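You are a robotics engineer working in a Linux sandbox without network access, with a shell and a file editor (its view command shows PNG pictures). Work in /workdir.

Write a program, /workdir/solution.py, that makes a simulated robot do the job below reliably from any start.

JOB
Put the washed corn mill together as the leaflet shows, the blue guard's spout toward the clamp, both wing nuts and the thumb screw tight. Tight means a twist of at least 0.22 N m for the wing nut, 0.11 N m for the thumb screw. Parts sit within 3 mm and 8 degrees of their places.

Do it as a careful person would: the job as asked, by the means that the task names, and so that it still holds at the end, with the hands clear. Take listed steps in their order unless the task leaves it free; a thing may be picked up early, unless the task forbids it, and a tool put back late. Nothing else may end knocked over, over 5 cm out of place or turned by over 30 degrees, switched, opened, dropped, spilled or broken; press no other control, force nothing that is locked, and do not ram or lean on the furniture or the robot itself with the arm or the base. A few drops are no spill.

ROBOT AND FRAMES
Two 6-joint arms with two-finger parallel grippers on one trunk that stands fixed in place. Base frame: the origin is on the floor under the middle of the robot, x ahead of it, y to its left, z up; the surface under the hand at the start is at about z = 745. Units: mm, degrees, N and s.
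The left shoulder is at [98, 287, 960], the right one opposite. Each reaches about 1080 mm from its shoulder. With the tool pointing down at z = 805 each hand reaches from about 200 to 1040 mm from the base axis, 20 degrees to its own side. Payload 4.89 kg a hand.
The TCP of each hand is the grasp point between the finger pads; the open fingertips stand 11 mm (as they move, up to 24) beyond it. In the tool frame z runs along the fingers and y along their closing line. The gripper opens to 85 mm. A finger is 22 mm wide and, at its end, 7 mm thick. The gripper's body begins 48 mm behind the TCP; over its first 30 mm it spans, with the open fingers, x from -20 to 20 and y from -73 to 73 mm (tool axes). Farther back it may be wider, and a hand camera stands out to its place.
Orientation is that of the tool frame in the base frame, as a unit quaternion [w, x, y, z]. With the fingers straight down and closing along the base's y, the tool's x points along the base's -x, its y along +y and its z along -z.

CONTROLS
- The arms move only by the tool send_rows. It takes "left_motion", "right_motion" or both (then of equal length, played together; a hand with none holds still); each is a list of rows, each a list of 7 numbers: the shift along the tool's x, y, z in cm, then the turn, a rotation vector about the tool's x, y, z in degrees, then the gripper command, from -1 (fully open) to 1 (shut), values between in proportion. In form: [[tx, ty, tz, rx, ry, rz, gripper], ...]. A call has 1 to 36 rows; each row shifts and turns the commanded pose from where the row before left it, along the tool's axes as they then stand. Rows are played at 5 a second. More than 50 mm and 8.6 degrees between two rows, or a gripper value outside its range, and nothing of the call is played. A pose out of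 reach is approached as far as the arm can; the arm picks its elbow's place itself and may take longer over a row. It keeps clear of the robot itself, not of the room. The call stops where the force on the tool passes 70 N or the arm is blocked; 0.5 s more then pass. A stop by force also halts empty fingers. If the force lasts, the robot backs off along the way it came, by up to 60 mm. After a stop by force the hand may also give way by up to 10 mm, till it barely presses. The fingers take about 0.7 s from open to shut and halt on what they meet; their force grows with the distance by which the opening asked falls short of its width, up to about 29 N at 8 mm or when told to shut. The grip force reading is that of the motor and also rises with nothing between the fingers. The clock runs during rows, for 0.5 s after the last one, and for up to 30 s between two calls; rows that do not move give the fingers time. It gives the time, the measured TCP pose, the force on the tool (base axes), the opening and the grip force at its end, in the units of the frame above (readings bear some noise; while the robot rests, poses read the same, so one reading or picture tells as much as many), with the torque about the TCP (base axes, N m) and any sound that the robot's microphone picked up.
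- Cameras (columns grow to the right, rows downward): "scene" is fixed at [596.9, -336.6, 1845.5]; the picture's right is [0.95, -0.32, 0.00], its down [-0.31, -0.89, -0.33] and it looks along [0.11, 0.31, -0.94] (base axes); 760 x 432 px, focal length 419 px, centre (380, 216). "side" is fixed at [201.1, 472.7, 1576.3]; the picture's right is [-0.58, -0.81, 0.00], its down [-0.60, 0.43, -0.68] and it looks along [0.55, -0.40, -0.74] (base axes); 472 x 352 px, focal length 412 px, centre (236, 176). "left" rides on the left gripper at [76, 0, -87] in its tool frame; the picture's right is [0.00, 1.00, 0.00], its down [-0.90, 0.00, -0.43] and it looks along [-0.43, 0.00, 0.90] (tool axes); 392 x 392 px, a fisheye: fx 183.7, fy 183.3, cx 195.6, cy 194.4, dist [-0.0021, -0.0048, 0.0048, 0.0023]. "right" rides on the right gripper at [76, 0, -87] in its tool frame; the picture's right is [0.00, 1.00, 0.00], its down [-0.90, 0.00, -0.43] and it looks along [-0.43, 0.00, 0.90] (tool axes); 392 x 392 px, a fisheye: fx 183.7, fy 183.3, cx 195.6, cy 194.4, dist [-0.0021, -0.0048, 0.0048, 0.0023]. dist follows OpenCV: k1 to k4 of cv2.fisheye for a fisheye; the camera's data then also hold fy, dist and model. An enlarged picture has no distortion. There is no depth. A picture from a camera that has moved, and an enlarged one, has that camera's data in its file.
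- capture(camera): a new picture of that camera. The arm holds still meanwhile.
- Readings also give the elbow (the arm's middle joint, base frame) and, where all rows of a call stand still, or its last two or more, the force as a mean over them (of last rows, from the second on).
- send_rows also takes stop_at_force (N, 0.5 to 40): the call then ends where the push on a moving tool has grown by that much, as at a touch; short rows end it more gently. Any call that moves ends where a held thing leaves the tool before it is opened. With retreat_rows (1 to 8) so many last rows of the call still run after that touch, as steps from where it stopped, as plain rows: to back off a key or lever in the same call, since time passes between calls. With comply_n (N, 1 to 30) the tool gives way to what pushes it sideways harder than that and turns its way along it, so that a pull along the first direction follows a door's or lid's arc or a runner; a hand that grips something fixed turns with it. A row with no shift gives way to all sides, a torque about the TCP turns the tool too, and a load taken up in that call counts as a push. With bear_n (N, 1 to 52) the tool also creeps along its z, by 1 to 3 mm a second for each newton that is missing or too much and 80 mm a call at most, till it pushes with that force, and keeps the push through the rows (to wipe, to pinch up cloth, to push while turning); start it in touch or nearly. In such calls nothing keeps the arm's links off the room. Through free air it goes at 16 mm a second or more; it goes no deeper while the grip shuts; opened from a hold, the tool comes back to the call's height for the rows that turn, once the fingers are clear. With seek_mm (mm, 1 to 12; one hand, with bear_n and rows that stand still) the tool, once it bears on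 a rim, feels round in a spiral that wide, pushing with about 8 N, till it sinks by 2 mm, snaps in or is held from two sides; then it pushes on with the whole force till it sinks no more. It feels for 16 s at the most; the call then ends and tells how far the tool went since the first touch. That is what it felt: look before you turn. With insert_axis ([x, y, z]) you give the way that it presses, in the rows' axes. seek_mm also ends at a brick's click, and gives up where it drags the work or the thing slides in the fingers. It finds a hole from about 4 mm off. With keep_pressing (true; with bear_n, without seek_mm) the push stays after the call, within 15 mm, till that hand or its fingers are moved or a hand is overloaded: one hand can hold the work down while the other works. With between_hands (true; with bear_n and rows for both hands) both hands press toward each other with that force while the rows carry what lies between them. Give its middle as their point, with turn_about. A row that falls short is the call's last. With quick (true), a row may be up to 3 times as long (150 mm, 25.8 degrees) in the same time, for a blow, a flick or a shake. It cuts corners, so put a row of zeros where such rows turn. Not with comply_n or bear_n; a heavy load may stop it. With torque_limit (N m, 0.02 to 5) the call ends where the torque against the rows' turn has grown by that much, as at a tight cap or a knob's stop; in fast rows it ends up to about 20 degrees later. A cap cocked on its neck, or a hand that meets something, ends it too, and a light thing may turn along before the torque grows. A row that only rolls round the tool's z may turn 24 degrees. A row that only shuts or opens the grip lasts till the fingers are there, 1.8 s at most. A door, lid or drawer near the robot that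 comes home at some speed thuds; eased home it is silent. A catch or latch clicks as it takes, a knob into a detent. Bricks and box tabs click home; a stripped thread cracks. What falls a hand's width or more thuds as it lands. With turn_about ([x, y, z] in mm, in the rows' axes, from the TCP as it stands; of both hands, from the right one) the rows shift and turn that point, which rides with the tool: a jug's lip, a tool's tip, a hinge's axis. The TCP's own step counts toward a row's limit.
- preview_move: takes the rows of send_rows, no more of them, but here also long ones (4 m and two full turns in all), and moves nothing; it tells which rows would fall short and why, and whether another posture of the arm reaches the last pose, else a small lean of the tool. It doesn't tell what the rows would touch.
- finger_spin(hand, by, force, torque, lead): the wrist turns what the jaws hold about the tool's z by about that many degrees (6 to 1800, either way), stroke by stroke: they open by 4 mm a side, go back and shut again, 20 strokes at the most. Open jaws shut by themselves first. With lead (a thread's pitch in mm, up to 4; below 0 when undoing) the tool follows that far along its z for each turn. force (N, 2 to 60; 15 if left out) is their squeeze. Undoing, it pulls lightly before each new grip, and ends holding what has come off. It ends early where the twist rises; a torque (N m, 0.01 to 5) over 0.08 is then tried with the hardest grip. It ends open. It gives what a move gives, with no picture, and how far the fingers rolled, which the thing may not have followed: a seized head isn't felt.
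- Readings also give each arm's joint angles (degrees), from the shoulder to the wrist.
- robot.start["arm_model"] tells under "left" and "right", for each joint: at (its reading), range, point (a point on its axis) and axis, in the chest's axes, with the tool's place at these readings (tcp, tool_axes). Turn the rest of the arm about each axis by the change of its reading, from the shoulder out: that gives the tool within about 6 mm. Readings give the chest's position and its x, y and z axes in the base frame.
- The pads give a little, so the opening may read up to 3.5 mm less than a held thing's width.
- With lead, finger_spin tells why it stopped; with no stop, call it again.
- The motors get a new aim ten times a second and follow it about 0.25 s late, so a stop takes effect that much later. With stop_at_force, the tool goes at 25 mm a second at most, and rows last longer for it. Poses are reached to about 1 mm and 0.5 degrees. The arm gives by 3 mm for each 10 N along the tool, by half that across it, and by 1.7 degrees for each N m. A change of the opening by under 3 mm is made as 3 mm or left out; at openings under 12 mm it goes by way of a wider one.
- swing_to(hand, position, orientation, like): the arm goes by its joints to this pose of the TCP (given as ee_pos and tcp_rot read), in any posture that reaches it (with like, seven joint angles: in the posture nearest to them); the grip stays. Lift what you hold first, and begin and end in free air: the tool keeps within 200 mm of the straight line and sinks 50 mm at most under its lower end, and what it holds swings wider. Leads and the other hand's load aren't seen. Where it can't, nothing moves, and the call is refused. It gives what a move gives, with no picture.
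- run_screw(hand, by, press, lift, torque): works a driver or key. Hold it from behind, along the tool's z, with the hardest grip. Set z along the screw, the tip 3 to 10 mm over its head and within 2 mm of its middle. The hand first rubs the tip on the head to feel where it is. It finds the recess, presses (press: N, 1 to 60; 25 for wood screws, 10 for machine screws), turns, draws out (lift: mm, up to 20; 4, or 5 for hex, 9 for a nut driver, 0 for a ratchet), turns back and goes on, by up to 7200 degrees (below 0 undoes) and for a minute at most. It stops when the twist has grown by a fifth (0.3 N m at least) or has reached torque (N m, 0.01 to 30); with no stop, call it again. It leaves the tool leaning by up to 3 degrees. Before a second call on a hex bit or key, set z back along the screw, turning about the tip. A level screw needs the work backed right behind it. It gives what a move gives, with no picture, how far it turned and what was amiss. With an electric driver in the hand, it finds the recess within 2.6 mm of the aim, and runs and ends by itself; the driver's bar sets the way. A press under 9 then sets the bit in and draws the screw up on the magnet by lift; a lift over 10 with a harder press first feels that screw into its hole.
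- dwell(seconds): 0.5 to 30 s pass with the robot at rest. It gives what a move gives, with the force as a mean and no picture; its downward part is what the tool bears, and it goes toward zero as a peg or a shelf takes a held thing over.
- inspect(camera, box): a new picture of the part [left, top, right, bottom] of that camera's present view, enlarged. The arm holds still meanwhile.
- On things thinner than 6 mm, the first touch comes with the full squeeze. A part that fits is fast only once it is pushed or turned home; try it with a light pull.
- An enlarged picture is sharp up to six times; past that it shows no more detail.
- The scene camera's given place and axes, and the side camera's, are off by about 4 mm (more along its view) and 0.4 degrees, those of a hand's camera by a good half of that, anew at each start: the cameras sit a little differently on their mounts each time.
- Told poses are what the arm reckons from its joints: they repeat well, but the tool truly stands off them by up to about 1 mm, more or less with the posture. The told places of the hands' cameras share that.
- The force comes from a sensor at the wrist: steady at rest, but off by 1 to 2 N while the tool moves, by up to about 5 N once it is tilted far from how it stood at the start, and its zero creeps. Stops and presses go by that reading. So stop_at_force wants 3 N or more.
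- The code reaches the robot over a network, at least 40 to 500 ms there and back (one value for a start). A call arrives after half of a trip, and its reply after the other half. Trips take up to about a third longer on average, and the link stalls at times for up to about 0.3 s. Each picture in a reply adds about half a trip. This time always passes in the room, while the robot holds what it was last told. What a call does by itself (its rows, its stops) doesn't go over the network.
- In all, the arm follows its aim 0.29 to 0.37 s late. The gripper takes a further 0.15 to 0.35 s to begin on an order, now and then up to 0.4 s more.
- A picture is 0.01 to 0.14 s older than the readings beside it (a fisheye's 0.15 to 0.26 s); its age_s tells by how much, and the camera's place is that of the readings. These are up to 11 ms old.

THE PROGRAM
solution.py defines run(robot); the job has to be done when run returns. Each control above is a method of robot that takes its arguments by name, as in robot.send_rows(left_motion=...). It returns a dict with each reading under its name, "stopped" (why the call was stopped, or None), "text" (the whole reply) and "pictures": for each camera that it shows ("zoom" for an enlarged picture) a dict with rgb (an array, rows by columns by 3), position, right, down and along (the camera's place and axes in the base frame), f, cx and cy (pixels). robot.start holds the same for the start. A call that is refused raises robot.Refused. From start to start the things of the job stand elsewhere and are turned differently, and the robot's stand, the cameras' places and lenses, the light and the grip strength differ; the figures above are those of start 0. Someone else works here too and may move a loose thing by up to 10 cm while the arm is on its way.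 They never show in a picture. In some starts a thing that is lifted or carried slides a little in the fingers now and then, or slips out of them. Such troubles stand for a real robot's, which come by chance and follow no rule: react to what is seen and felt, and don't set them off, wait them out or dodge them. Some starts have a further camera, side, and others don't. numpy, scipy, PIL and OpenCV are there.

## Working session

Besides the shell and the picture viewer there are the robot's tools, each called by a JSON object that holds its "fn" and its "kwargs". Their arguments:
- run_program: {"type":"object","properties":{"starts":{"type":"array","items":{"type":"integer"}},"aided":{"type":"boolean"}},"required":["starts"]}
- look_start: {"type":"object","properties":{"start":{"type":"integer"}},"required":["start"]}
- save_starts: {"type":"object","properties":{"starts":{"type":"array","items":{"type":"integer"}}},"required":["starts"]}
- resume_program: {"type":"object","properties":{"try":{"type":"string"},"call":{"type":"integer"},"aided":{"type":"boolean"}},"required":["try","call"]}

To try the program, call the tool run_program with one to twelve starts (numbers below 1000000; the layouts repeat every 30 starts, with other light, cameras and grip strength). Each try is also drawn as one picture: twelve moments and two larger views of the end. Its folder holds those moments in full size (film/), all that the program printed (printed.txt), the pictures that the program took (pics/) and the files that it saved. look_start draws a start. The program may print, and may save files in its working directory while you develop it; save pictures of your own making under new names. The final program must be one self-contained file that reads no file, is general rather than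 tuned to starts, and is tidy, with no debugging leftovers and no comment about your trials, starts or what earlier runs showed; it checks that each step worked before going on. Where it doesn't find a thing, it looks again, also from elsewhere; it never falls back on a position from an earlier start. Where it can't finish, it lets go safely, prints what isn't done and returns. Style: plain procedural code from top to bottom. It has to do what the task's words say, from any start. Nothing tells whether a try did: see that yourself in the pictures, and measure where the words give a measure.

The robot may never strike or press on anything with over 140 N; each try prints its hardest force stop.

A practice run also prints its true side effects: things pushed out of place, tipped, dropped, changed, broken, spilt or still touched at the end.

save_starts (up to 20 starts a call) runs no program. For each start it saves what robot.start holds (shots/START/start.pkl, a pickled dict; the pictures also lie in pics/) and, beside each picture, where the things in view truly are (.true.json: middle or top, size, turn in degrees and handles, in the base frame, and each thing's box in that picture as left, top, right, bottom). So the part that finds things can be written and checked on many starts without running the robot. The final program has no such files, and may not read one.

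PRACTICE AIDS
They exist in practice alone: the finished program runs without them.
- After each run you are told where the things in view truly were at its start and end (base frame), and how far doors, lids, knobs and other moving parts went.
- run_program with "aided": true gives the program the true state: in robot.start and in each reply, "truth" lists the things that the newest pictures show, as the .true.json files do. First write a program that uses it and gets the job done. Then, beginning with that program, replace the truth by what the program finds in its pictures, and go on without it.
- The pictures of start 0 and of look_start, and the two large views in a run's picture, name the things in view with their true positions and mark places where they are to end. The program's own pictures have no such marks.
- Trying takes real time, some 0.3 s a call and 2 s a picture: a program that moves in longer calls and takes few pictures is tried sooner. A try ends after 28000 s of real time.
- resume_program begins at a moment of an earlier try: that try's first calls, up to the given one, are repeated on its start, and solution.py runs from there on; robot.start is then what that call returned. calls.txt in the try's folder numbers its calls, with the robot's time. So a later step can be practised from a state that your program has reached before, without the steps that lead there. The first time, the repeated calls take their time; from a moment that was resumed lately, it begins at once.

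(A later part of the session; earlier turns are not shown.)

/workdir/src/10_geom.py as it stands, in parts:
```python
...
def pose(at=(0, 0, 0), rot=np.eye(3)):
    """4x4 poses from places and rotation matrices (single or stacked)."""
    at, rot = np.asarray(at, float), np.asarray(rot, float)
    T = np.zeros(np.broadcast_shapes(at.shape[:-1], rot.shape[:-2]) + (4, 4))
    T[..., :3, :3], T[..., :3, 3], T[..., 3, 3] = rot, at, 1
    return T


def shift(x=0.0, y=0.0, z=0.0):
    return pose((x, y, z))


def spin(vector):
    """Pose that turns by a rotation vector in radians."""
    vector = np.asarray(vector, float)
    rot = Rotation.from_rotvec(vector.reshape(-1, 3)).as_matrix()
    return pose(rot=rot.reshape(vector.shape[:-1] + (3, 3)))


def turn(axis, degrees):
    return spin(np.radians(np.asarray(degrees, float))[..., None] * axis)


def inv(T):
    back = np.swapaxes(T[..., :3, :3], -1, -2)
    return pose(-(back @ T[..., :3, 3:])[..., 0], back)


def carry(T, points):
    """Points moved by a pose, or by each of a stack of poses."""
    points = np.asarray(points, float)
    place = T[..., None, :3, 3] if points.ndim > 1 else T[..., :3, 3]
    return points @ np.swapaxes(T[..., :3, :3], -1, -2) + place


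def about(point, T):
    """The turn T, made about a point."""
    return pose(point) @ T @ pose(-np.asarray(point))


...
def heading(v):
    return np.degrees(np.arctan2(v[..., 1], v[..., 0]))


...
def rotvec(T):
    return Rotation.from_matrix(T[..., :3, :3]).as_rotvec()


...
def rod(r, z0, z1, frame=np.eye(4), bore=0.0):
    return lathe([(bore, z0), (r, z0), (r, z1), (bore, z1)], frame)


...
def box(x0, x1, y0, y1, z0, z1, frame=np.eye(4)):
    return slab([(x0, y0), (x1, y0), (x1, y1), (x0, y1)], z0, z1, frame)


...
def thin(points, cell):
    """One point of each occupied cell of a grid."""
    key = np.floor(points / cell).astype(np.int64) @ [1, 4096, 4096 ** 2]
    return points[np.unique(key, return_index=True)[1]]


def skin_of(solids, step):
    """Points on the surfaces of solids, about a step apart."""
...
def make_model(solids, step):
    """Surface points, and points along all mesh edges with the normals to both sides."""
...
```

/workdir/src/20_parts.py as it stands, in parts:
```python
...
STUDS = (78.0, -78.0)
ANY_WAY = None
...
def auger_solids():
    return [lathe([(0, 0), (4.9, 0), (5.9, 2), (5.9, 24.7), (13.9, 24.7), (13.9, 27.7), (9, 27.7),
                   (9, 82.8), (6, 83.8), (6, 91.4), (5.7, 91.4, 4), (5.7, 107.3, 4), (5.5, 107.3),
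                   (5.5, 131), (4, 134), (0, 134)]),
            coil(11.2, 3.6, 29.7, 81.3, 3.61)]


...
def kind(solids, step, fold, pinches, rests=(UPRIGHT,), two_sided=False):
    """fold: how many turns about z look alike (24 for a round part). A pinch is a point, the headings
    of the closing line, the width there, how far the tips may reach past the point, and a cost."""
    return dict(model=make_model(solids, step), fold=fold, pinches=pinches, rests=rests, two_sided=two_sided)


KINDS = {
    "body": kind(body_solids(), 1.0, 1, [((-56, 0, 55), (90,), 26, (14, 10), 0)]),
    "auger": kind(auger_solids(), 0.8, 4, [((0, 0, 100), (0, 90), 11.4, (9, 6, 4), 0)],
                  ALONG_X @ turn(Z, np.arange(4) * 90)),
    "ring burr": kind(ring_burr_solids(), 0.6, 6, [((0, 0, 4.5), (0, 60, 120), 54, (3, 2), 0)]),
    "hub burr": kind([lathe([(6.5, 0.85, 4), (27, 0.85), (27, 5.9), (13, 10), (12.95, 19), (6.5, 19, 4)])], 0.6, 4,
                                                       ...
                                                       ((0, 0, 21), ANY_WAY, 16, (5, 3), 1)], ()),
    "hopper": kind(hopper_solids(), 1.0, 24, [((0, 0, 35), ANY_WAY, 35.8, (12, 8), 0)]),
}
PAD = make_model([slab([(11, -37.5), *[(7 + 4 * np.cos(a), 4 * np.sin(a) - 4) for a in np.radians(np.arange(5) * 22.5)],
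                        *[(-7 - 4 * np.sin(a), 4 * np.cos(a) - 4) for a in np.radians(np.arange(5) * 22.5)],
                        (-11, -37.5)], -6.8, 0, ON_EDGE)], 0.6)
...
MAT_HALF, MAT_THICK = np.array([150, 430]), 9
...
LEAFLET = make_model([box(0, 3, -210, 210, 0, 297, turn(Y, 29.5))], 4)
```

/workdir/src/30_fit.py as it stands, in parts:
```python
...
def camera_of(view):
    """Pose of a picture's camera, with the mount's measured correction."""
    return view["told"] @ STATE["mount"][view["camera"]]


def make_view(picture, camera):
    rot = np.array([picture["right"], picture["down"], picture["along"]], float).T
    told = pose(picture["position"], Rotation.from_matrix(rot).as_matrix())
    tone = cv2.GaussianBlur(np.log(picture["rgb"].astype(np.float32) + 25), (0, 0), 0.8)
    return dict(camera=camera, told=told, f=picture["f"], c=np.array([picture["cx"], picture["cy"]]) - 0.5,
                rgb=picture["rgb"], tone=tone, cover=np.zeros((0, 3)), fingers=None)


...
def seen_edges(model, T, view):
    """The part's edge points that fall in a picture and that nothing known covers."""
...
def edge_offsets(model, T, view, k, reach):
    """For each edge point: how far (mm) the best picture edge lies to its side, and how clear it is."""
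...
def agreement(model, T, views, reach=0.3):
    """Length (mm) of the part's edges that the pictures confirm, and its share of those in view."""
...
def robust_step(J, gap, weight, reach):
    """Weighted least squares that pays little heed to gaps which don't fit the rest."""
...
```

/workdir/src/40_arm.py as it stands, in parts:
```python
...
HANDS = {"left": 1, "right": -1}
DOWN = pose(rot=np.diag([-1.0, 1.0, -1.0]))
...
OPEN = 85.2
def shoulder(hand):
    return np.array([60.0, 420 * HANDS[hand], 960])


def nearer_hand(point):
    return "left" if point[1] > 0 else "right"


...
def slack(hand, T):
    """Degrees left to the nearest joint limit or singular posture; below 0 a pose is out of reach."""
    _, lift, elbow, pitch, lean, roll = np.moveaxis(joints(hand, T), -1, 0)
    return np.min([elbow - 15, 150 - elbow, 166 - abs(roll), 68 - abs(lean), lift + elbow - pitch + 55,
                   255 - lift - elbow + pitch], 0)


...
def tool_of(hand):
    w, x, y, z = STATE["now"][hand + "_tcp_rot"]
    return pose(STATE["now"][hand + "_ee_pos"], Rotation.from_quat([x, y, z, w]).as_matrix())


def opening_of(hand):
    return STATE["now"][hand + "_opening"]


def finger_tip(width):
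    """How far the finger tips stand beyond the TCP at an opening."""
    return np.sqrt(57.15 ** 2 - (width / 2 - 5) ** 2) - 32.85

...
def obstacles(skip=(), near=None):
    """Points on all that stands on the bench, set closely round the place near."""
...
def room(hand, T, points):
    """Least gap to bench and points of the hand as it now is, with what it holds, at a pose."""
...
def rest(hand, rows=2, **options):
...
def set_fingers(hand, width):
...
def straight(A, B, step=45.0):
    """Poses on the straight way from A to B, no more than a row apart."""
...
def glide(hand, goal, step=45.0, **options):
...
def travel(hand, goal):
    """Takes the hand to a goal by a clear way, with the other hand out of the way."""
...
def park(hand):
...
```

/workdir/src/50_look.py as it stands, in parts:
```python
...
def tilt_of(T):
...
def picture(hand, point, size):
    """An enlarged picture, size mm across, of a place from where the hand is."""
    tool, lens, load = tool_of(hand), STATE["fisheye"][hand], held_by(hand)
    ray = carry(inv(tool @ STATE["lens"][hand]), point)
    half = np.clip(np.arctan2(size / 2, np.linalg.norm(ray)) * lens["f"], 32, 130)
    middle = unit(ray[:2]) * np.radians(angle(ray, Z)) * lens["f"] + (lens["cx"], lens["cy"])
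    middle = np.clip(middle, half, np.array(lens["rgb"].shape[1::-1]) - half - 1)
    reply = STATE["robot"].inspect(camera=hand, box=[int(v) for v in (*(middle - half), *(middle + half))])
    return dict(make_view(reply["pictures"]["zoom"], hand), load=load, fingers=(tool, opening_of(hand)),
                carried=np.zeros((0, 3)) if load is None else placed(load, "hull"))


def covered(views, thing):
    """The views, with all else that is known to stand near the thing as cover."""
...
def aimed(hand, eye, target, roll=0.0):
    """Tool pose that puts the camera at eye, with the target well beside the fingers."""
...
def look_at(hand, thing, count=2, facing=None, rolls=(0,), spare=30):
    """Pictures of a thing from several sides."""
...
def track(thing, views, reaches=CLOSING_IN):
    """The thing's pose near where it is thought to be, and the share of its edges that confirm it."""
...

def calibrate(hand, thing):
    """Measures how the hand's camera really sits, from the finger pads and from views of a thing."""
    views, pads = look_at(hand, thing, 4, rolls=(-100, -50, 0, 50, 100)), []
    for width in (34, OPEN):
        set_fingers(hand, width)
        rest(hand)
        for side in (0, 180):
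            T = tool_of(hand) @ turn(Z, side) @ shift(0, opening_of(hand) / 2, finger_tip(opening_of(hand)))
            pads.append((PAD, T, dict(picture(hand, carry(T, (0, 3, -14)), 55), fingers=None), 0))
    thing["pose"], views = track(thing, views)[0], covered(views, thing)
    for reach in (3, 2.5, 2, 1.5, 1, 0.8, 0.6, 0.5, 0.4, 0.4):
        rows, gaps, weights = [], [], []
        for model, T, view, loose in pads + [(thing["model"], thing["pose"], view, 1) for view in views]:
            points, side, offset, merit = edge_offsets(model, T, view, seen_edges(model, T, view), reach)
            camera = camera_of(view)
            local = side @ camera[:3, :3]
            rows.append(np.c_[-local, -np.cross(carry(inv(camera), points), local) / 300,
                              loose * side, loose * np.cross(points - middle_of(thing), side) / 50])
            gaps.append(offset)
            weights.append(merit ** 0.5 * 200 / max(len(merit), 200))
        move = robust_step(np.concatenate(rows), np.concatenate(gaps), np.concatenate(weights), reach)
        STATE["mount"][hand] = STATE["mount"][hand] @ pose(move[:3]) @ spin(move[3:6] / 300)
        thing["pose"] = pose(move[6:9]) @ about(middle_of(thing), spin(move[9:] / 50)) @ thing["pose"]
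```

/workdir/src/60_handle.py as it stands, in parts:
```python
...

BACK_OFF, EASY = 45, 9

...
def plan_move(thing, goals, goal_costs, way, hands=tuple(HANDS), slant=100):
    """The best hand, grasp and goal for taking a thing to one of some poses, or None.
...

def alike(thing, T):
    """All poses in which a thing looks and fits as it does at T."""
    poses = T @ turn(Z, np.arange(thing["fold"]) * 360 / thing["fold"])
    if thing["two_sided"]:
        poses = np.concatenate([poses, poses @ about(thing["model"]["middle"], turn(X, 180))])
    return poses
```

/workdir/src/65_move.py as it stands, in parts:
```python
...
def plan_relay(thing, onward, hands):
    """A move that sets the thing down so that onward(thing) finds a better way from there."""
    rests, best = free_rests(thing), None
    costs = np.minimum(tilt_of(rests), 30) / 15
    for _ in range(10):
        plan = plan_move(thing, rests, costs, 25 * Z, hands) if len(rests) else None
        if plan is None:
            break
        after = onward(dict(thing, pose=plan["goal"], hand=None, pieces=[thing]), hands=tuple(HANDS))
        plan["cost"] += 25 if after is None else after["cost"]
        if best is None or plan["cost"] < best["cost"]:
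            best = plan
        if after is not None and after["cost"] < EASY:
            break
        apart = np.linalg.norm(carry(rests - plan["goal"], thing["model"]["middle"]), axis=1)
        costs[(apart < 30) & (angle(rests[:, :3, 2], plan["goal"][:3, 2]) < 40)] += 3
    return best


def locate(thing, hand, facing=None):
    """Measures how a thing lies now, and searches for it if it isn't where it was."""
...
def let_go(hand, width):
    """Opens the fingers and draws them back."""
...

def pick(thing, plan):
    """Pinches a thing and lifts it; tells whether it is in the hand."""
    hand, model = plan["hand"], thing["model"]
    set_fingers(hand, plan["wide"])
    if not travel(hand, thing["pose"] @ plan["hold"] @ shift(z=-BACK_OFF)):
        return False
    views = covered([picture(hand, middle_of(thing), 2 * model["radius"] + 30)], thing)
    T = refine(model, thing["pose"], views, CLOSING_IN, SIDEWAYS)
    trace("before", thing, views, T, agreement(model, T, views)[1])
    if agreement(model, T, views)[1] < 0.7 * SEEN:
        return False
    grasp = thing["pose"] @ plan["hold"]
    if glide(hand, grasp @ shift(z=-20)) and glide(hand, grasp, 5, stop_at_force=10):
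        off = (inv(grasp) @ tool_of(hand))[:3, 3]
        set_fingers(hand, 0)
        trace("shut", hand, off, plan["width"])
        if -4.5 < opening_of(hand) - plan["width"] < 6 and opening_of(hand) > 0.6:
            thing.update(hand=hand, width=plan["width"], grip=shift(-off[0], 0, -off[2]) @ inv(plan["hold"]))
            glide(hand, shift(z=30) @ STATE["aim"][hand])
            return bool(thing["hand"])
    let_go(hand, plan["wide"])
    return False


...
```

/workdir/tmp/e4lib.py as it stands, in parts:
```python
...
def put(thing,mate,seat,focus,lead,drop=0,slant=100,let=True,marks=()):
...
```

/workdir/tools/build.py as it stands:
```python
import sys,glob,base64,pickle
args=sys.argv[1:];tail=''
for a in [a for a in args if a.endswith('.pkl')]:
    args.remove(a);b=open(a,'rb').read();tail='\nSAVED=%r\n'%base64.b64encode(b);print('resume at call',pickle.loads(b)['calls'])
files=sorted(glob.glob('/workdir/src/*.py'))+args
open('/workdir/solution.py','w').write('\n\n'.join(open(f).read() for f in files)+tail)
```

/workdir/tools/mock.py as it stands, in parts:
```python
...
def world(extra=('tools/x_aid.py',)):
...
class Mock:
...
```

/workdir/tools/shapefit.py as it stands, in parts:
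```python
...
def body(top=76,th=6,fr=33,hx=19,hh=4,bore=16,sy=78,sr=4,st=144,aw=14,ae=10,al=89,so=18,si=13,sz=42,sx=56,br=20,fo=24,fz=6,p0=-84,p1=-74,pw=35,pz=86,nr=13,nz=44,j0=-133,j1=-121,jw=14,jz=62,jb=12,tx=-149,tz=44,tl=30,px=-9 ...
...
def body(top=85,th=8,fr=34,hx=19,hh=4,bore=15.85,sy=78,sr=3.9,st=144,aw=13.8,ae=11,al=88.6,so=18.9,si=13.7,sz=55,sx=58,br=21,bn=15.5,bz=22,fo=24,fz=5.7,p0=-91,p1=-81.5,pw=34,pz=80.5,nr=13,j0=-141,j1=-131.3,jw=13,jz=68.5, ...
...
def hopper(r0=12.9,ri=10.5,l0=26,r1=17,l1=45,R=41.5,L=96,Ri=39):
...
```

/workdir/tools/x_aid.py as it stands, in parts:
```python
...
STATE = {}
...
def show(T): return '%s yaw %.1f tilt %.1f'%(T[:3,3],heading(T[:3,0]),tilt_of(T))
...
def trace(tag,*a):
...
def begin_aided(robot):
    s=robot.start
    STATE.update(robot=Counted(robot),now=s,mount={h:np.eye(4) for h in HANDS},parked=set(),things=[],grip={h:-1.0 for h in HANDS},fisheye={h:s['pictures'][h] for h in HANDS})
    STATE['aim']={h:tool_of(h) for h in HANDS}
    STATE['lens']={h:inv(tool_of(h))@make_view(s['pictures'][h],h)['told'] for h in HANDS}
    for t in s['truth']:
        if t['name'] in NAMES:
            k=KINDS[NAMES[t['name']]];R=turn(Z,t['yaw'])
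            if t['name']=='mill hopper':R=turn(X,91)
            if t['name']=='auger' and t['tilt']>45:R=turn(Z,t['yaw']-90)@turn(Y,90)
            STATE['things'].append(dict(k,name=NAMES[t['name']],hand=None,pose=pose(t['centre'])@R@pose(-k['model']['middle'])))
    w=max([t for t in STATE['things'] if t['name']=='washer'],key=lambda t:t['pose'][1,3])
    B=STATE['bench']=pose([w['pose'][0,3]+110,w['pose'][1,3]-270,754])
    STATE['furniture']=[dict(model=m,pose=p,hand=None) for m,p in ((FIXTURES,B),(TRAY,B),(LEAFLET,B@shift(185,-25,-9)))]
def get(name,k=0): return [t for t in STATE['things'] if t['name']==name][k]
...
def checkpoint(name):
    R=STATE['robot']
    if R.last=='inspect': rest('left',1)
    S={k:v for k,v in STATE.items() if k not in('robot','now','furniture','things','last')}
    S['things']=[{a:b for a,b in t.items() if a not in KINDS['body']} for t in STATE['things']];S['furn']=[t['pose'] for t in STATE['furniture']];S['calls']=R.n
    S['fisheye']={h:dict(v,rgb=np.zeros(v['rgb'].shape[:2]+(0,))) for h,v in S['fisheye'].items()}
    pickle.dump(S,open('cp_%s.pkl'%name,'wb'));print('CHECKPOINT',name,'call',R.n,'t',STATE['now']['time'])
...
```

```bash
cd /workdir
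./py - <<'EOF'
s=open('/workdir/src/50_look.py').read()
s=s.replace('''    return dict(make_view(reply["pictures"]["zoom"], hand), load=load, fingers=(tool, opening_of(hand)),
''','''    shot = dict(reply["pictures"]["zoom"], position=(tool @ STATE["lens"][hand])[:3, 3])
    return dict(make_view(shot, hand), load=load, fingers=(tool, opening_of(hand)),
''')
s=s.replace('''    thing["pose"], views = track(thing, views)[0], covered(views, thing)
    for reach in (3, 2.5, 2, 1.5, 1, 0.8, 0.6, 0.5, 0.4, 0.4):
''','''    edges = [seen_edges(PAD, T, view) for _, T, view, _ in pads]

    def pads_seen(mount):
        STATE["mount"][hand] = mount
        return sum(edge_offsets(PAD, T, view, k, 0.5)[3].sum() for (_, T, view, _), k in zip(pads, edges))

    STATE["mount"][hand] = max((shift(x, y) for x in np.arange(-6, 6.1, 0.75) for y in range(-6, 7)), key=pads_seen)
    thing["pose"], views = track(thing, views)[0], covered(views, thing)
    for reach in (1.5, 1.5, 1.2, 1.2, 1, 1, 0.8, 0.8, 0.6, 0.5, 0.4, 0.4):
''')
s+='''    trace("mount", hand, STATE["mount"][hand][:3, 3], np.degrees(rotvec(STATE["mount"][hand])), STATE["lens"][hand][:3, 3],
          [round(agreement(m, T, [v])[1], 2) for m, T, v, _ in pads], agreement(thing["model"], thing["pose"], views)[1])
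'''
open('/workdir/src/50_look.py','w').write(s)

s=open('/workdir/src/20_parts.py').read()
s=s.replace("(0, 60, 120), 54,","(0, 60, 120), 47,")
s=s.replace('''[((0, 0, 100), (0, 90), 11.4, (9, 6, 4), 0)],
''','''[((0, 0, 100), (0, 90), 11.4, (9, 6, 4), 0),
                                           ((0, 0, 100), ANY_WAY, 13, (9, 6, 4), 1.5)],
''')
s=s.replace("[((0, 0, 35), ANY_WAY, 35.8","[((0, 0, 37.5), ANY_WAY, 35.8")
open('/workdir/src/20_parts.py','w').write(s)

s=open('/workdir/src/65_move.py').read()
s=s.replace('''25 if after is None else after["cost"]''','''40 if after is None else 2 * after["cost"]''')
open('/workdir/src/65_move.py','w').write(s)
s=open('/workdir/src/60_handle.py').read()
s=s.replace("BACK_OFF, EASY = 45, 9","BACK_OFF, EASY = 45, 4.5")
s=s.replace('''def alike(thing, T):
    """All poses in which a thing looks and fits as it does at T."""
    poses = T @ turn(Z, np.arange(thing["fold"]) * 360 / thing["fold"])''','''def alike(thing, T):
    """All poses in which a thing fits as it does at T."""
    poses = T @ turn(Z, np.arange(thing["fold"]) * 360 / thing["fold"])''')
open('/workdir/src/60_handle.py','w').write(s)
s=open('/workdir/src/20_parts.py').read()
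s=s.replace('kind(auger_solids(), 0.8, 4, [','kind(auger_solids(), 0.8, 24, [').replace("                                           ((0, 0, 100), ANY","                                            ((0, 0, 100), ANY")
s=s.replace("how many turns about z look alike","how many turns about z fit alike")
open('/workdir/src/20_parts.py','w').write(s)
EOF
cat > src/68_body.py <<'EOF'
# ---------------------------------------------------------------- standing the body where it can be worked on

HOPPER_ROOM = skin_of([box(60, 190, -50, 50, 10, 220)], 20)


def reach_over(hand, points):
    """Joint slack of a hand that points straight down at points."""
    return slack(hand, pose(points) @ turn(Z, heading(points - shoulder(hand))) @ DOWN)


def least_gap(tree, poses, points):
    return tree.query(carry(poses, points), distance_upper_bound=100)[0].min(-1).clip(0, 100)


def workable(poses, spare):
    """Which poses of the body let the hands turn its nuts and screw, and leave room for the hopper."""
    feet = carry(inv(STATE["bench"]) @ poses, [(0, 0, 0), (-86, 30, 0), (-86, -30, 0), (-135, 0, 0)])
    good = np.all(np.abs(feet[..., :2]) < MAT_HALF - [[26], [2], [2], [0]], (1, 2))
    for hand, spots in (("left", [(0, y, z) for y in STUDS for z in (140, 200)]),
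                        ("right", [(0, 0, 240), (110, 0, 70)])):
        good &= reach_over(hand, carry(poses, spots)).min(1) > spare
    fixed = KDTree(obstacles(STATE["things"]))
    good[good] = least_gap(fixed, poses[good], HOPPER_ROOM) > 14 + spare / 2
    return good


def plan_body(body):
    """A short clear way, as low as may be, to a workable pose of the body: the plan, and the height."""
    x, y, yaw = np.mgrid[-120:61:15, -200:201:20, 0:360:15].reshape(3, -1)
    goals = STATE["bench"] @ pose(np.c_[x, y, 0 * x]) @ turn(Z, yaw)
    goals = goals[workable(goals, 14)]
    others, points = KDTree(obstacles([body])), thin(body["model"]["rough"], 12)
    marks = [(0, 0, 0), (-140, 0, 0)]
    far = np.linalg.norm(carry(goals, marks) - carry(body["pose"], marks), axis=-1).sum(1)
    gaps = least_gap(others, goals, points)
    costs = far / 200 + 60 / (gaps + 1)
    order = np.argsort(costs)
    order = order[gaps[order] > 15]
    needed = min(least_gap(others, body["pose"], points) - 2, 14)
    for height in (0, 25, 50, 100):
        ways = ((k, np.array(straight(body["pose"], goals[k], 12))) for k in order[:400])
        clear = [k for k, way in ways if least_gap(others, shift(z=height) @ way, points).min() > needed]
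        plan = plan_move(body, goals[clear], costs[clear], 12 * Z, slant=20) if clear else None
        if plan is not None:
            return plan, height
    raise RuntimeError("there is no room to stand the body")


def stand_body(body):
    """Shifts the body, just off the mat, if it stands out of reach or with its socket blocked."""
    for _ in range(5):
        if workable(body["pose"][None], 6)[0]:
            return
        plan, height = plan_body(body)
        hand = plan["hand"]
        trace("plan", body, plan)
        if pick(body, plan, height + 10):
            goal = plan["goal"] @ inv(body["grip"])
            if glide(hand, shift(z=height + 10) @ goal, 20) and body["hand"]:
                glide(hand, goal, 8)
            let_go(hand, plan["wide_there"])
        locate(body, hand, tool_of(hand))
    raise RuntimeError("the body could not be stood within reach")
EOF
sed -i 's/^def pick(thing, plan):/def pick(thing, plan, lift=30):/; s/glide(hand, shift(z=30) @ STATE\["aim"\]\[hand\])/glide(hand, shift(z=lift) @ STATE["aim"][hand])/' src/65_move.py
cat > tmp/d4.py <<'EOF'
from mock import *
g=world();globals().update(g)
for s in range(20):
    r=Mock(g,s);begin_aided(r);b=get('body');t0=time.time()
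    if workable(b['pose'][None],6)[0]: print(s,'stays',show(b['pose']));continue
    p,h=plan_body(b);print(s,show(b['pose']),'->',show(p['goal']),p['hand'],'height',h,'cost %.1f'%p['cost'],'tilt %.0f'%(180-tilt_of(p['goal']@p['hold'])),'%.1f s'%(time.time()-t0))
EOF
./py tmp/d4.py
```

```text
0 [850.46 -21.45 754.  ] yaw -15.0 tilt 0.0 -> [785. -20. 754.] yaw -30.0 tilt 0.0 left height 0 cost 2.6 tilt 0 8.7 s
1 [789.68 -73.07 754.  ] yaw -88.0 tilt 0.0 -> [695. -30. 754.] yaw -135.0 tilt 0.0 right height 0 cost 3.0 tilt 0 33.5 s
2 [ 815.97 -164.48  754.  ] yaw 177.0 tilt 0.0 -> [770. -50. 754.] yaw 150.0 tilt 0.0 right height 0 cost 3.7 tilt 0 6.8 s
3 [800.79  22.28 754.  ] yaw 67.0 tilt 0.0 -> [745.  40. 754.] yaw 120.0 tilt 0.0 left height 0 cost 3.7 tilt 0 4.6 s
4 [927.05 -72.   754.  ] yaw 12.0 tilt 0.0 -> [745. -10. 754.] yaw 120.0 tilt 0.0 right height 0 cost 4.3 tilt 0 3.7 s
5 [783.2  -60.66 754.  ] yaw 57.0 tilt 0.0 -> [695. -50. 754.] yaw 120.0 tilt 0.0 left height 0 cost 3.5 tilt 0 14.5 s
6 [ 865.  -100.1  754. ] yaw -90.0 tilt 0.0 -> [760.  10. 754.] yaw 180.0 tilt 0.0 right height 0 cost 4.2 tilt 0 2.5 s
7 stays [753.2   15.18 754.  ] yaw 133.0 tilt 0.0
8 [860.63  -9.31 754.  ] yaw 8.0 tilt 0.0 -> [785. -10. 754.] yaw -30.0 tilt 0.0 left height 0 cost 3.1 tilt 0 10.1 s
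9 [884.09 -21.84 754.  ] yaw -1.0 tilt 0.0 -> [794.  10. 754.] yaw 150.0 tilt 0.0 right height 50 cost 5.1 tilt 0 2.5 s
10 [815.  -50.1 754. ] yaw -90.0 tilt 0.0 -> [785.   0. 754.] yaw -45.0 tilt 0.0 left height 0 cost 3.9 tilt 0 7.5 s
11 [ 909.63 -241.31  754.  ] yaw 8.0 tilt 0.0 -> [ 695. -130.  754.] yaw 135.0 tilt 0.0 right height 0 cost 4.5 tilt 0 2.1 s
12 [802.92 -42.81 754.  ] yaw 5.0 tilt 0.0 -> [785. -30. 754.] yaw -30.0 tilt 0.0 left height 0 cost 3.0 tilt 0 24.3 s
13 [ 692.   -209.06  754.  ] yaw -163.0 tilt 0.0 -> [ 695. -130.  754.] yaw 150.0 tilt 0.0 right height 0 cost 2.8 tilt 0 2.4 s
14 [860.84 -25.91 754.  ] yaw 89.0 tilt 0.0 -> [763. -18. 754.] yaw 135.0 tilt 0.0 right height 0 cost 3.9 tilt 0 6.8 s
15 [815.  -50.1 754. ] yaw -90.0 tilt 0.0 -> [710. -20. 754.] yaw -150.0 tilt 0.0 right height 0 cost 3.4 tilt 0 31.0 s
16 stays [746.93 -14.68 754.  ] yaw -178.0 tilt 0.0
17 [ 838.55 -158.8   754.  ] yaw 110.0 tilt 0.0 -> [ 710. -130.  754.] yaw 135.0 tilt 0.0 right height 0 cost 3.8 tilt 0 5.5 s
18 [838.63 -65.69 754.  ] yaw -8.0 tilt 0.0 -> [774. -17. 754.] yaw -45.0 tilt 0.0 left height 0 cost 4.2 tilt 0 9.4 s
19 [886.94   3.56 754.  ] yaw 24.0 tilt 0.0 -> [785. -40. 754.] yaw -30.0 tilt 0.0 left height 0 cost 3.6 tilt 0 13.0 s
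```

```bash
cd /workdir && ./py - <<'EOF'
s=open('/workdir/src/68_body.py').read()
s=s.replace("costs = far / 200 + 60 / (gaps + 1)","costs = far / 200 + 60 / (gaps + 1) + (carry(inv(STATE[\"bench\"]), goals[:, :3, 3])[:, 0] / 120) ** 2")
s=s.replace("clear = [k for k, way in ways if least_gap(others, shift(z=height) @ way, points).min() > needed]","clear = list(islice((k for k, way in ways if least_gap(others, shift(z=height) @ way, points).min() > needed), 12))")
open('/workdir/src/68_body.py','w').write(s)
s=open('/workdir/src/10_geom.py').read()
s="from itertools import islice\n\n"+s
open('/workdir/src/10_geom.py','w').write(s)
EOF
cat > tmp/e4.py <<'EOF'
def run(robot):
    begin_aided(robot)
    STATE['things'].append(dict(KINDS['thumb screw'],name='thumb screw',hand=None,pose=pose([929.7,-443,767])@turn(Z,28)@turn(Y,106)@turn(Z,90)))
    a=get('auger');b=get('body')
    for h in HANDS: calibrate(h,b)
    stand_body(b)
    checkpoint('auger')
    put(a,b,shift(z=3),((0,0,87),40),88,7)
    checkpoint('ring')
    put(get('ring burr'),b,shift(z=85),((0,0,87),40),54)
    checkpoint('hub')
    put(get('hub burr'),a,shift(z=91),((0,0,112),28),44)
    checkpoint('guard')
    put(get('guard'),b,shift(z=85),((0,0,87),50),54)
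    checkpoint('thrust')
    put(get('thrust ring'),a,shift(z=110),((0,0,122),20),25)
    checkpoint('spring')
    put(get('spring'),a,shift(z=116),((0,0,125),18),19)
    checkpoint('cup')
    put(get('cup'),a,shift(z=130),((0,0,130),15),5)
    checkpoint('sleeves')
EOF
./py tools/build.py tools/x_aid.py tmp/e4lib.py tmp/e4.py
```

```text
(no output)
```

{"fn": "run_program", "kwargs": {"starts": [16], "aided": true}}

```text
start 16: the program crashed; ended at 136 s after 75 calls; force stops 0; side effects: none; picture: runs/013_start16/film.png
truly, at the start (base frame, mm): mill body middle [795.0, -13.0, 826.0], turned -178.0 degrees; auger middle [844.0, -190.0, 769.0], turned 160.0 degrees; ring burr middle [798.0, 368.0, 758.0], turned 54.0 degrees; hub burr middle [785.0, 260.0, 763.0], turned -90.0 degrees; meal guard middle [841.0, 136.0, 765.0], turned -159.0 degrees; thrust ring middle [768.0, -450.0, 757.0], turned -149.0 degrees; mill spring middle [856.0, -422.0, 761.0], turned -164.0 degrees; thrust cup middle [770.0, -175.0, 760.0], turned -34.0 degrees; mill yoke middle [947.0, 347.0, 779.0], turned -149.0 degrees; spacer sleeve middle [735.0, 289.0, 769.0], turned -1.0 degrees; fibre washer middle [705.0, 230.0, 766.0], turned -90.0 degrees; spacer sleeve middle [725.0, 388.0, 769.0], turned -163.0 degrees; fibre washer middle [705.0, 170.0, 766.0], turned -90.0 degrees; mill hopper middle [730.0, -279.0, 796.0], turned 90.0 degrees; wing nut middle [863.0, 335.0, 764.0], turned -90.0 degrees; wing nut middle [863.0, 250.0, 764.0], turned -90.0 degrees
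truly, at the end (base frame, mm): mill body middle [795.0, -13.0, 826.0], turned -178.0 degrees; auger middle [833.0, -278.0, 769.0], turned -9.0 degrees; ring burr middle [798.0, 368.0, 758.0], turned 54.0 degrees; hub burr middle [785.0, 260.0, 763.0], turned -90.0 degrees; meal guard middle [841.0, 136.0, 765.0], turned -159.0 degrees; thrust ring middle [768.0, -450.0, 757.0], turned -149.0 degrees; mill spring middle [856.0, -422.0, 761.0], turned -164.0 degrees; thrust cup middle [770.0, -175.0, 760.0], turned -34.0 degrees; mill yoke middle [947.0, 347.0, 779.0], turned -149.0 degrees; spacer sleeve middle [735.0, 289.0, 769.0], turned -1.0 degrees; fibre washer middle [705.0, 230.0, 766.0], turned -90.0 degrees; spacer sleeve middle [725.0, 388.0, 769.0], turned -163.0 degrees; fibre washer middle [705.0, 170.0, 766.0], turned -90.0 degrees; mill hopper middle [730.0, -279.0, 796.0], turned 90.0 degrees; wing nut middle [863.0, 335.0, 764.0], turned -90.0 degrees; wing nut middle [863.0, 250.0, 764.0], turned -90.0 degrees
  24.5 mount   left [-0.95  1.01  1.6 ] [0.11 0.27 0.01] [ 75.5   0.6 -86.9] [np.float64(0.72), np.float64(0.74), np.float64(0.7), np.float64(0.76)] 0.6393534177480561
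  55.9 mount   right [0.78 0.34 0.08] [ 0.06  0.17 -0.41] [ 75.77  -1.1  -86.85] [np.float64(0.78), np.float64(0.78), np.float64(0.59), np.float64(0.74)] 0.6473025460690799
CHECKPOINT auger call 35 t 60.0
===== auger 60.0
  66.5 locate  auger [ 820.81 -253.51  767.89] yaw -21.1 tilt 90.2 moved [-0.71 -0.4  -1.38] [-3.3 -8.5  0.4] share 0.35 2
search [ 818.91 -252.63  770.32] yaw 159.5 tilt 91.1 0.4939327237658904
  83.1 locate  auger [ 820.44 -253.29  769.29] yaw 160.3 tilt 90.5 moved [ 0.86 -0.41 -0.31] [-2.1 -7.6  0.7] share 0.57 2
  83.1 plan    auger right pick [ 855.35 -155.23  783.09] yaw -110.0 tilt 164.4 place [731.58 -15.43 866.74] yaw -178.1 tilt 104.9 wide 33 33 cost 6.0
  87.3 before  auger [ 820.49 -252.5   769.29] yaw 160.3 tilt 90.5 moved [0.05 0.79 0.  ] [0. 0. 0.] share 0.08 1
  94.5 locate  auger [ 821.52 -253.46  771.5 ] yaw 160.6 tilt 92.0 moved [ 0.67 -0.06  0.5 ] [-1.1  1.2  0.3] share 0.05 2
search [ 833.96 -261.07  767.88] yaw -95.5 tilt 88.9 0.05798969937885393
 111.7 locate  auger [ 832.78 -262.64  768.84] yaw 151.5 tilt 91.5 moved [ 0.5  -2.1  -2.12] [-4.9 -7.1 -1.5] share 0.04 2
search [ 830.1  -262.32  770.3 ] yaw -16.4 tilt 93.6 0.06412151134025712
 130.0 locate  auger [ 832.92 -263.15  768.37] yaw -13.9 tilt 91.9 moved [ 0.66 -0.16  0.05] [ -1.  -10.1   2.4] share 0.05 2
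search [ 842.99 -267.02  775.35] yaw 164.7 tilt 96.3 0.06358621990650777
Traceback (most recent call last):
  File "solution.py", line 1278, in run
    put(a,b,shift(z=3),((0,0,87),40),88,7)
    ~~~^^^^^^^^^^^^^^^^^^^^^^^^^^^^^^^^^^^
  File "solution.py", line 1255, in put
    p=bring(thing,mate,seat,focus,lead,drop,slant);h=p['hand'];at=p['tool_at']
  File "solution.py", line 1157, in bring
    plan = fetch(thing, onward)
  File "solution.py", line 1061, in fetch
    locate(thing, hand, None if plan is None else thing["pose"] @ plan["hold"])
    ~~~~~~^^^^^^^^^^^^^^^^^^^^^^^^^^^^^^^^^^^^^^^^^^^^^^^^^^^^^^^^^^^^^^^^^^^^^
  File "solution.py", line 980, in locate
    raise RuntimeError(f"the {thing['name']} could not be made out")
RuntimeError: the auger could not be made out
```

```bash
cd /workdir
ls shots/3/pics; ./py tools/mont.py tmp/a.png 4 0.62 $(for s in $(seq 0 19); do ls shots/$s/pics/*scene.png; done)
```

```text
000_left.json
000_left.png
000_left.true.json
000_right.json
000_right.png
000_right.true.json
000_scene.json
000_scene.png
000_scene.true.json
000_side.json
000_side.png
000_side.true.json
```

View /workdir/tmp/a.png

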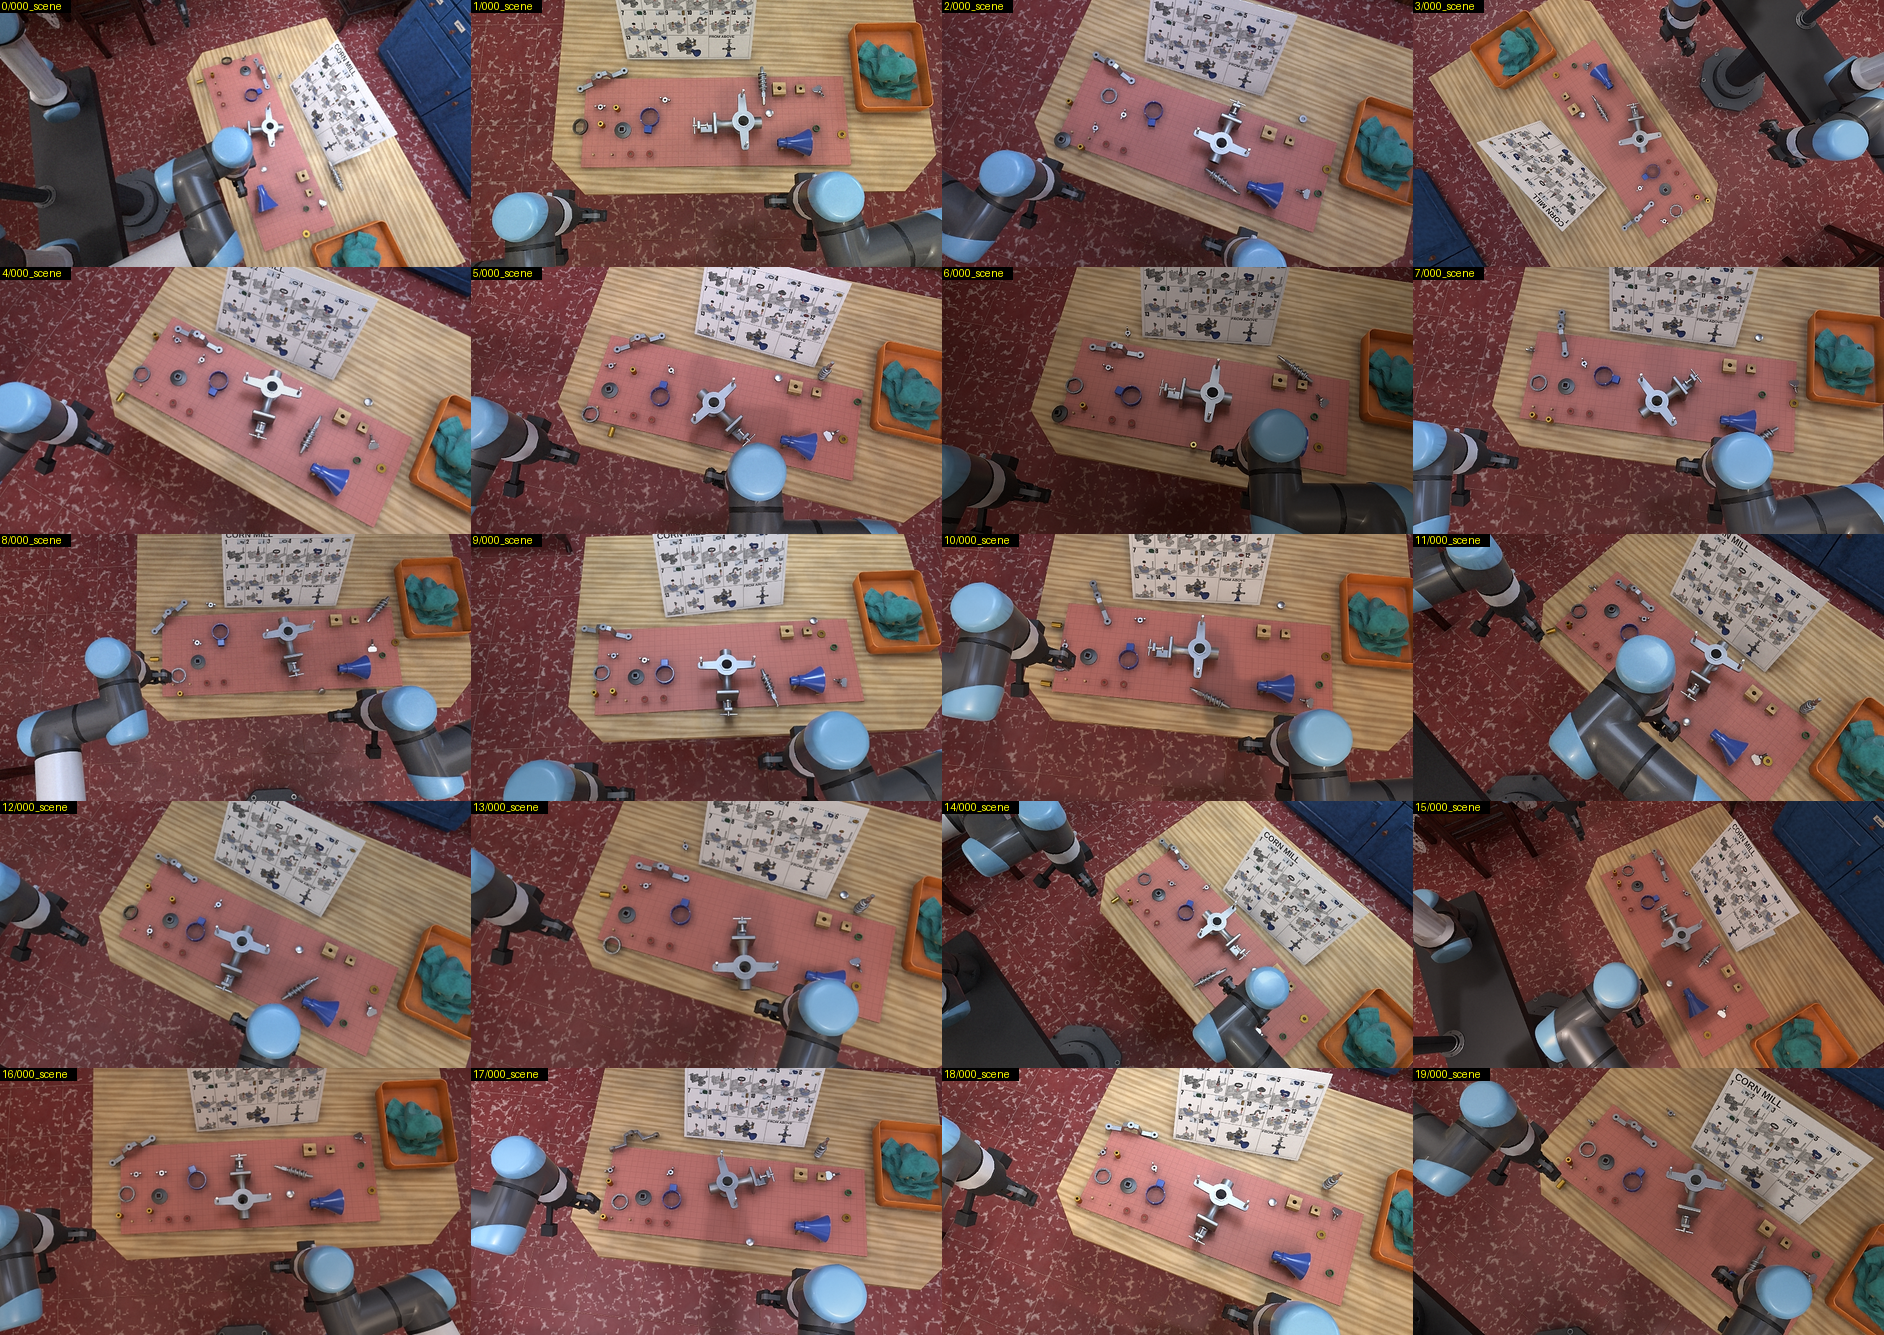

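```bash
cd /workdir && ./py - <<'EOF'
s=open('/workdir/src/50_look.py').read()
a=s.index('def calibrate')
s=s[:a]+'''def sight_pads(hand):
    """Pictures of the finger pads, which show roughly how the hand's camera sits."""
    pads = []
    for width in (34, OPEN):
        set_fingers(hand, width)
        rest(hand)
        for side in (0, 180):
            T = tool_of(hand) @ turn(Z, side) @ shift(0, opening_of(hand) / 2, finger_tip(opening_of(hand)))
            view = dict(picture(hand, carry(T, (0, 3, -14)), 55), fingers=None)
            pads.append((T, view, seen_edges(PAD, T, view)))

    def pads_seen(mount):
        STATE["mount"][hand] = mount
        return sum(edge_offsets(PAD, T, view, k, 0.5)[3].sum() for T, view, k in pads)

    STATE["mount"][hand] = max((shift(x, y) for x in np.arange(-6, 6.1, 0.75) for y in range(-6, 7)), key=pads_seen)
    STATE["pads"][hand] = [(PAD, T, view, 0) for T, view, _ in pads]


def calibrate(hand, thing):
    """Measures how the hand's camera really sits, from the finger pads and from views of a thing."""
    views = covered(look_at(hand, thing, 4, rolls=(-100, -50, 0, 50, 100)), thing)
    T, share = track(thing, views)
    for reach in (1.5, 1.5, 1.2, 1.2, 1, 1, 0.8, 0.8, 0.6, 0.5, 0.4, 0.4):
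        rows, gaps, weights, middle = [], [], [], carry(T, thing["model"]["middle"])
        for model, at, view, loose in STATE["pads"][hand] + [(thing["model"], T, view, 1) for view in views]:
            points, side, offset, merit = edge_offsets(model, at, view, seen_edges(model, at, view), reach)
            camera = camera_of(view)
            local = side @ camera[:3, :3]
            rows.append(np.c_[-local, -np.cross(carry(inv(camera), points), local) / 300,
                              loose * side, loose * np.cross(points - middle, side) / 50])
            gaps.append(offset)
            weights.append(merit ** 0.5 * 200 / max(len(merit), 200))
        move = robust_step(np.concatenate(rows), np.concatenate(gaps), np.concatenate(weights), reach)
        STATE["mount"][hand] = STATE["mount"][hand] @ pose(move[:3]) @ spin(move[3:6] / 300)
        T = pose(move[6:9]) @ about(middle, spin(move[9:] / 50)) @ T
    thing["pose"] = T
    trace("mount", hand, STATE["mount"][hand][:3, 3], np.degrees(rotvec(STATE["mount"][hand])), T[:3, 3],
          np.array([agreement(m, at, [v])[1] for m, at, v, _ in STATE["pads"][hand]]), agreement(thing["model"], T, views)[1])
'''
open('/workdir/src/50_look.py','w').write(s)
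s=open('/workdir/tools/x_aid.py').read()
s=s.replace("parked=set(),things=[]","pads={},parked=set(),things=[]").replace("'furniture','things','last')","'furniture','things','last','pads')")
open('/workdir/tools/x_aid.py','w').write(s)
EOF
cat > src/55_find.py <<'EOF'
# ---------------------------------------------------------------- searching the bench

TILE = 270
TILES = [(x, y) for k, y in enumerate((420, 220, 20, -180, -380)) for x in (-150, 10, 170)[::(-1) ** k]]
GROUND = make_model([rod(90, 0, 2)], 8)


def scan(point):
    """Two pictures of the bench round a point, from different sides."""
    hand = nearer_hand(point)
    set_fingers(hand, OPEN)
    return look_at(hand, dict(model=GROUND, pose=pose(point)), 2, spare=TILE - 2 * GROUND["radius"])
EOF
cat > tmp/e5.py <<'EOF'
def run(robot):
    begin_aided(robot);t0=time.process_time()
    things=STATE['things'];STATE['things']=[];B=STATE['bench']
    STATE['furniture'].append(dict(model=make_model([box(-200,220,-450,480,0,146)],12),pose=B,hand=None))
    STATE['furniture'][2]['pose']=B@shift(175,-20,-9);STATE['furniture'].append(dict(model=LEAFLET,pose=B@shift(175,80,-9),hand=None))
    for h in HANDS: park(h)
    scene=STATE['robot'].capture(camera='scene')['pictures']['scene']
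    V=[]
    for xy in TILES:
        p=carry(B,(*xy,0));h=nearer_hand(p);W=scan(p)
        if h not in STATE['pads']: sight_pads(h)
        print(xy,h,[(np.round(v['told'][:3,3]-p).tolist()) for v in W],'%.0f %.0f'%(STATE['now']['time'],time.process_time()-t0));V+=W
    pickle.dump(dict(views=[{k:v for k,v in w.items() if k!='tone'} for w in V],scene=scene,mount=STATE['mount'],truth=robot.start['truth'],bench=B),open('scan.pkl','wb'))
EOF
cat > tmp/d5.py <<'EOF'
from mock import *
g=world();globals().update(g)
r=Mock(g,9);begin_aided(r);STATE['things']=[];B=STATE['bench']
STATE['furniture'].append(dict(model=make_model([box(-200,220,-450,480,0,146)],12),pose=B,hand=None))
STATE['furniture'][2]['pose']=B@shift(175,-20,-9);STATE['furniture'].append(dict(model=LEAFLET,pose=B@shift(175,80,-9),hand=None))
g['picture']=lambda h,p,s:(tool_of(h)@STATE['lens'][h])[:3,3]-p
t0=time.time()
for xy in TILES: print(xy,scan(carry(B,(*xy,0))),'%.0f %.1f'%(STATE['now']['time'],time.time()-t0))
EOF
./py tmp/d5.py
```

```text
(-150, 420) [array([-116.22,    0.  ,  249.23]), array([ -0.  , 230.85, 256.38])] 8 0.2
(10, 420) [array([-92.01, 159.36, 204.36]), array([-199.92, -115.42,  256.38])] 12 0.4
(170, 420) [array([-199.92, -115.42,  256.38]), array([-199.92,  115.43,  256.38])] 16 0.5
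(170, 220) [array([-199.92,  115.43,  256.38]), array([-230.85,   -0.  ,  256.39])] 20 0.6
(10, 220) [array([-116.22,   -0.  ,  249.23]), array([-115.43,  199.92,  256.39])] 23 0.6
(-150, 220) [array([-115.42,  199.92,  256.39]), array([-116.22,    0.  ,  249.23])] 27 0.8
(-150, 20) [array([-184.01,    0.  ,  204.36]), array([-19.14, -33.14, 272.32])] 38 1.0
(10, 20) [array([-103.1 , -103.1 ,  312.68]), array([-230.85,    0.  ,  256.38])] 41 1.1
(170, 20) [array([-199.92, -115.42,  256.38])] 43 1.2
(170, -180) [array([-199.92, -115.42,  256.38]), array([-230.85,    0.  ,  256.39])] 47 1.3
(10, -180) [array([-116.22,    0.  ,  249.23]), array([-115.43, -199.92,  256.38])] 50 1.4
(-150, -180) [array([-115.42, -199.92,  256.38]), array([-116.22,    0.  ,  249.23])] 54 1.5
(-150, -380) [array([-184.01,    0.  ,  204.36]), array([  -0.  , -116.22,  249.23])] 59 1.7
(10, -380) [array([-82.18, -82.18, 249.23]), array([-199.92,  115.42,  256.38])] 63 1.8
(170, -380) [array([-230.85,   -0.  ,  256.38]), array([-199.92,  115.42,  256.38])] 66 1.9
```

```bash
cd /workdir && cat > src/55_find.py <<'EOF'
# ---------------------------------------------------------------- searching the bench

TILE = 270
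TILES = [(x, y) for k, y in enumerate((420, 220, 20, -180, -380)) for x in (-150, 10, 170)[::(-1) ** k]]


def scan(point):
    """Two pictures of the bench round a point, from different sides."""
    hand, points, views = nearer_hand(point), obstacles(), []
    set_fingers(hand, OPEN)
    for side in sorted((-95, 95), key=lambda y: abs(point[1] + y - tool_of(hand)[1, 3])):
        poses = (aimed(hand, point + (-back, side, up), point) for back in range(30, 400, 40) for up in (330, 390))
        T = next((T for T in poses if slack(hand, T) > 3 and room(hand, T, points) > 20), None)
        if T is not None and travel(hand, T):
            views.append(picture(hand, point, TILE))
    return views
EOF
./py tmp/d5.py;./py tools/build.py tools/x_aid.py tmp/e5.py
```

```text
(-150, 420) [] 0 0.1
(10, 420) [] 0 0.1
(170, 420) [] 0 0.2
(170, 220) [] 0 0.2
(10, 220) [] 0 0.2
(-150, 220) [] 0 0.3
(-150, 20) [] 0 0.4
(10, 20) [] 0 0.4
(170, 20) [] 0 0.4
(170, -180) [] 0 0.5
(10, -180) [] 0 0.5
(-150, -180) [] 0 0.6
(-150, -380) [] 0 0.6
(10, -380) [] 0 0.7
(170, -380) [] 0 0.7
```

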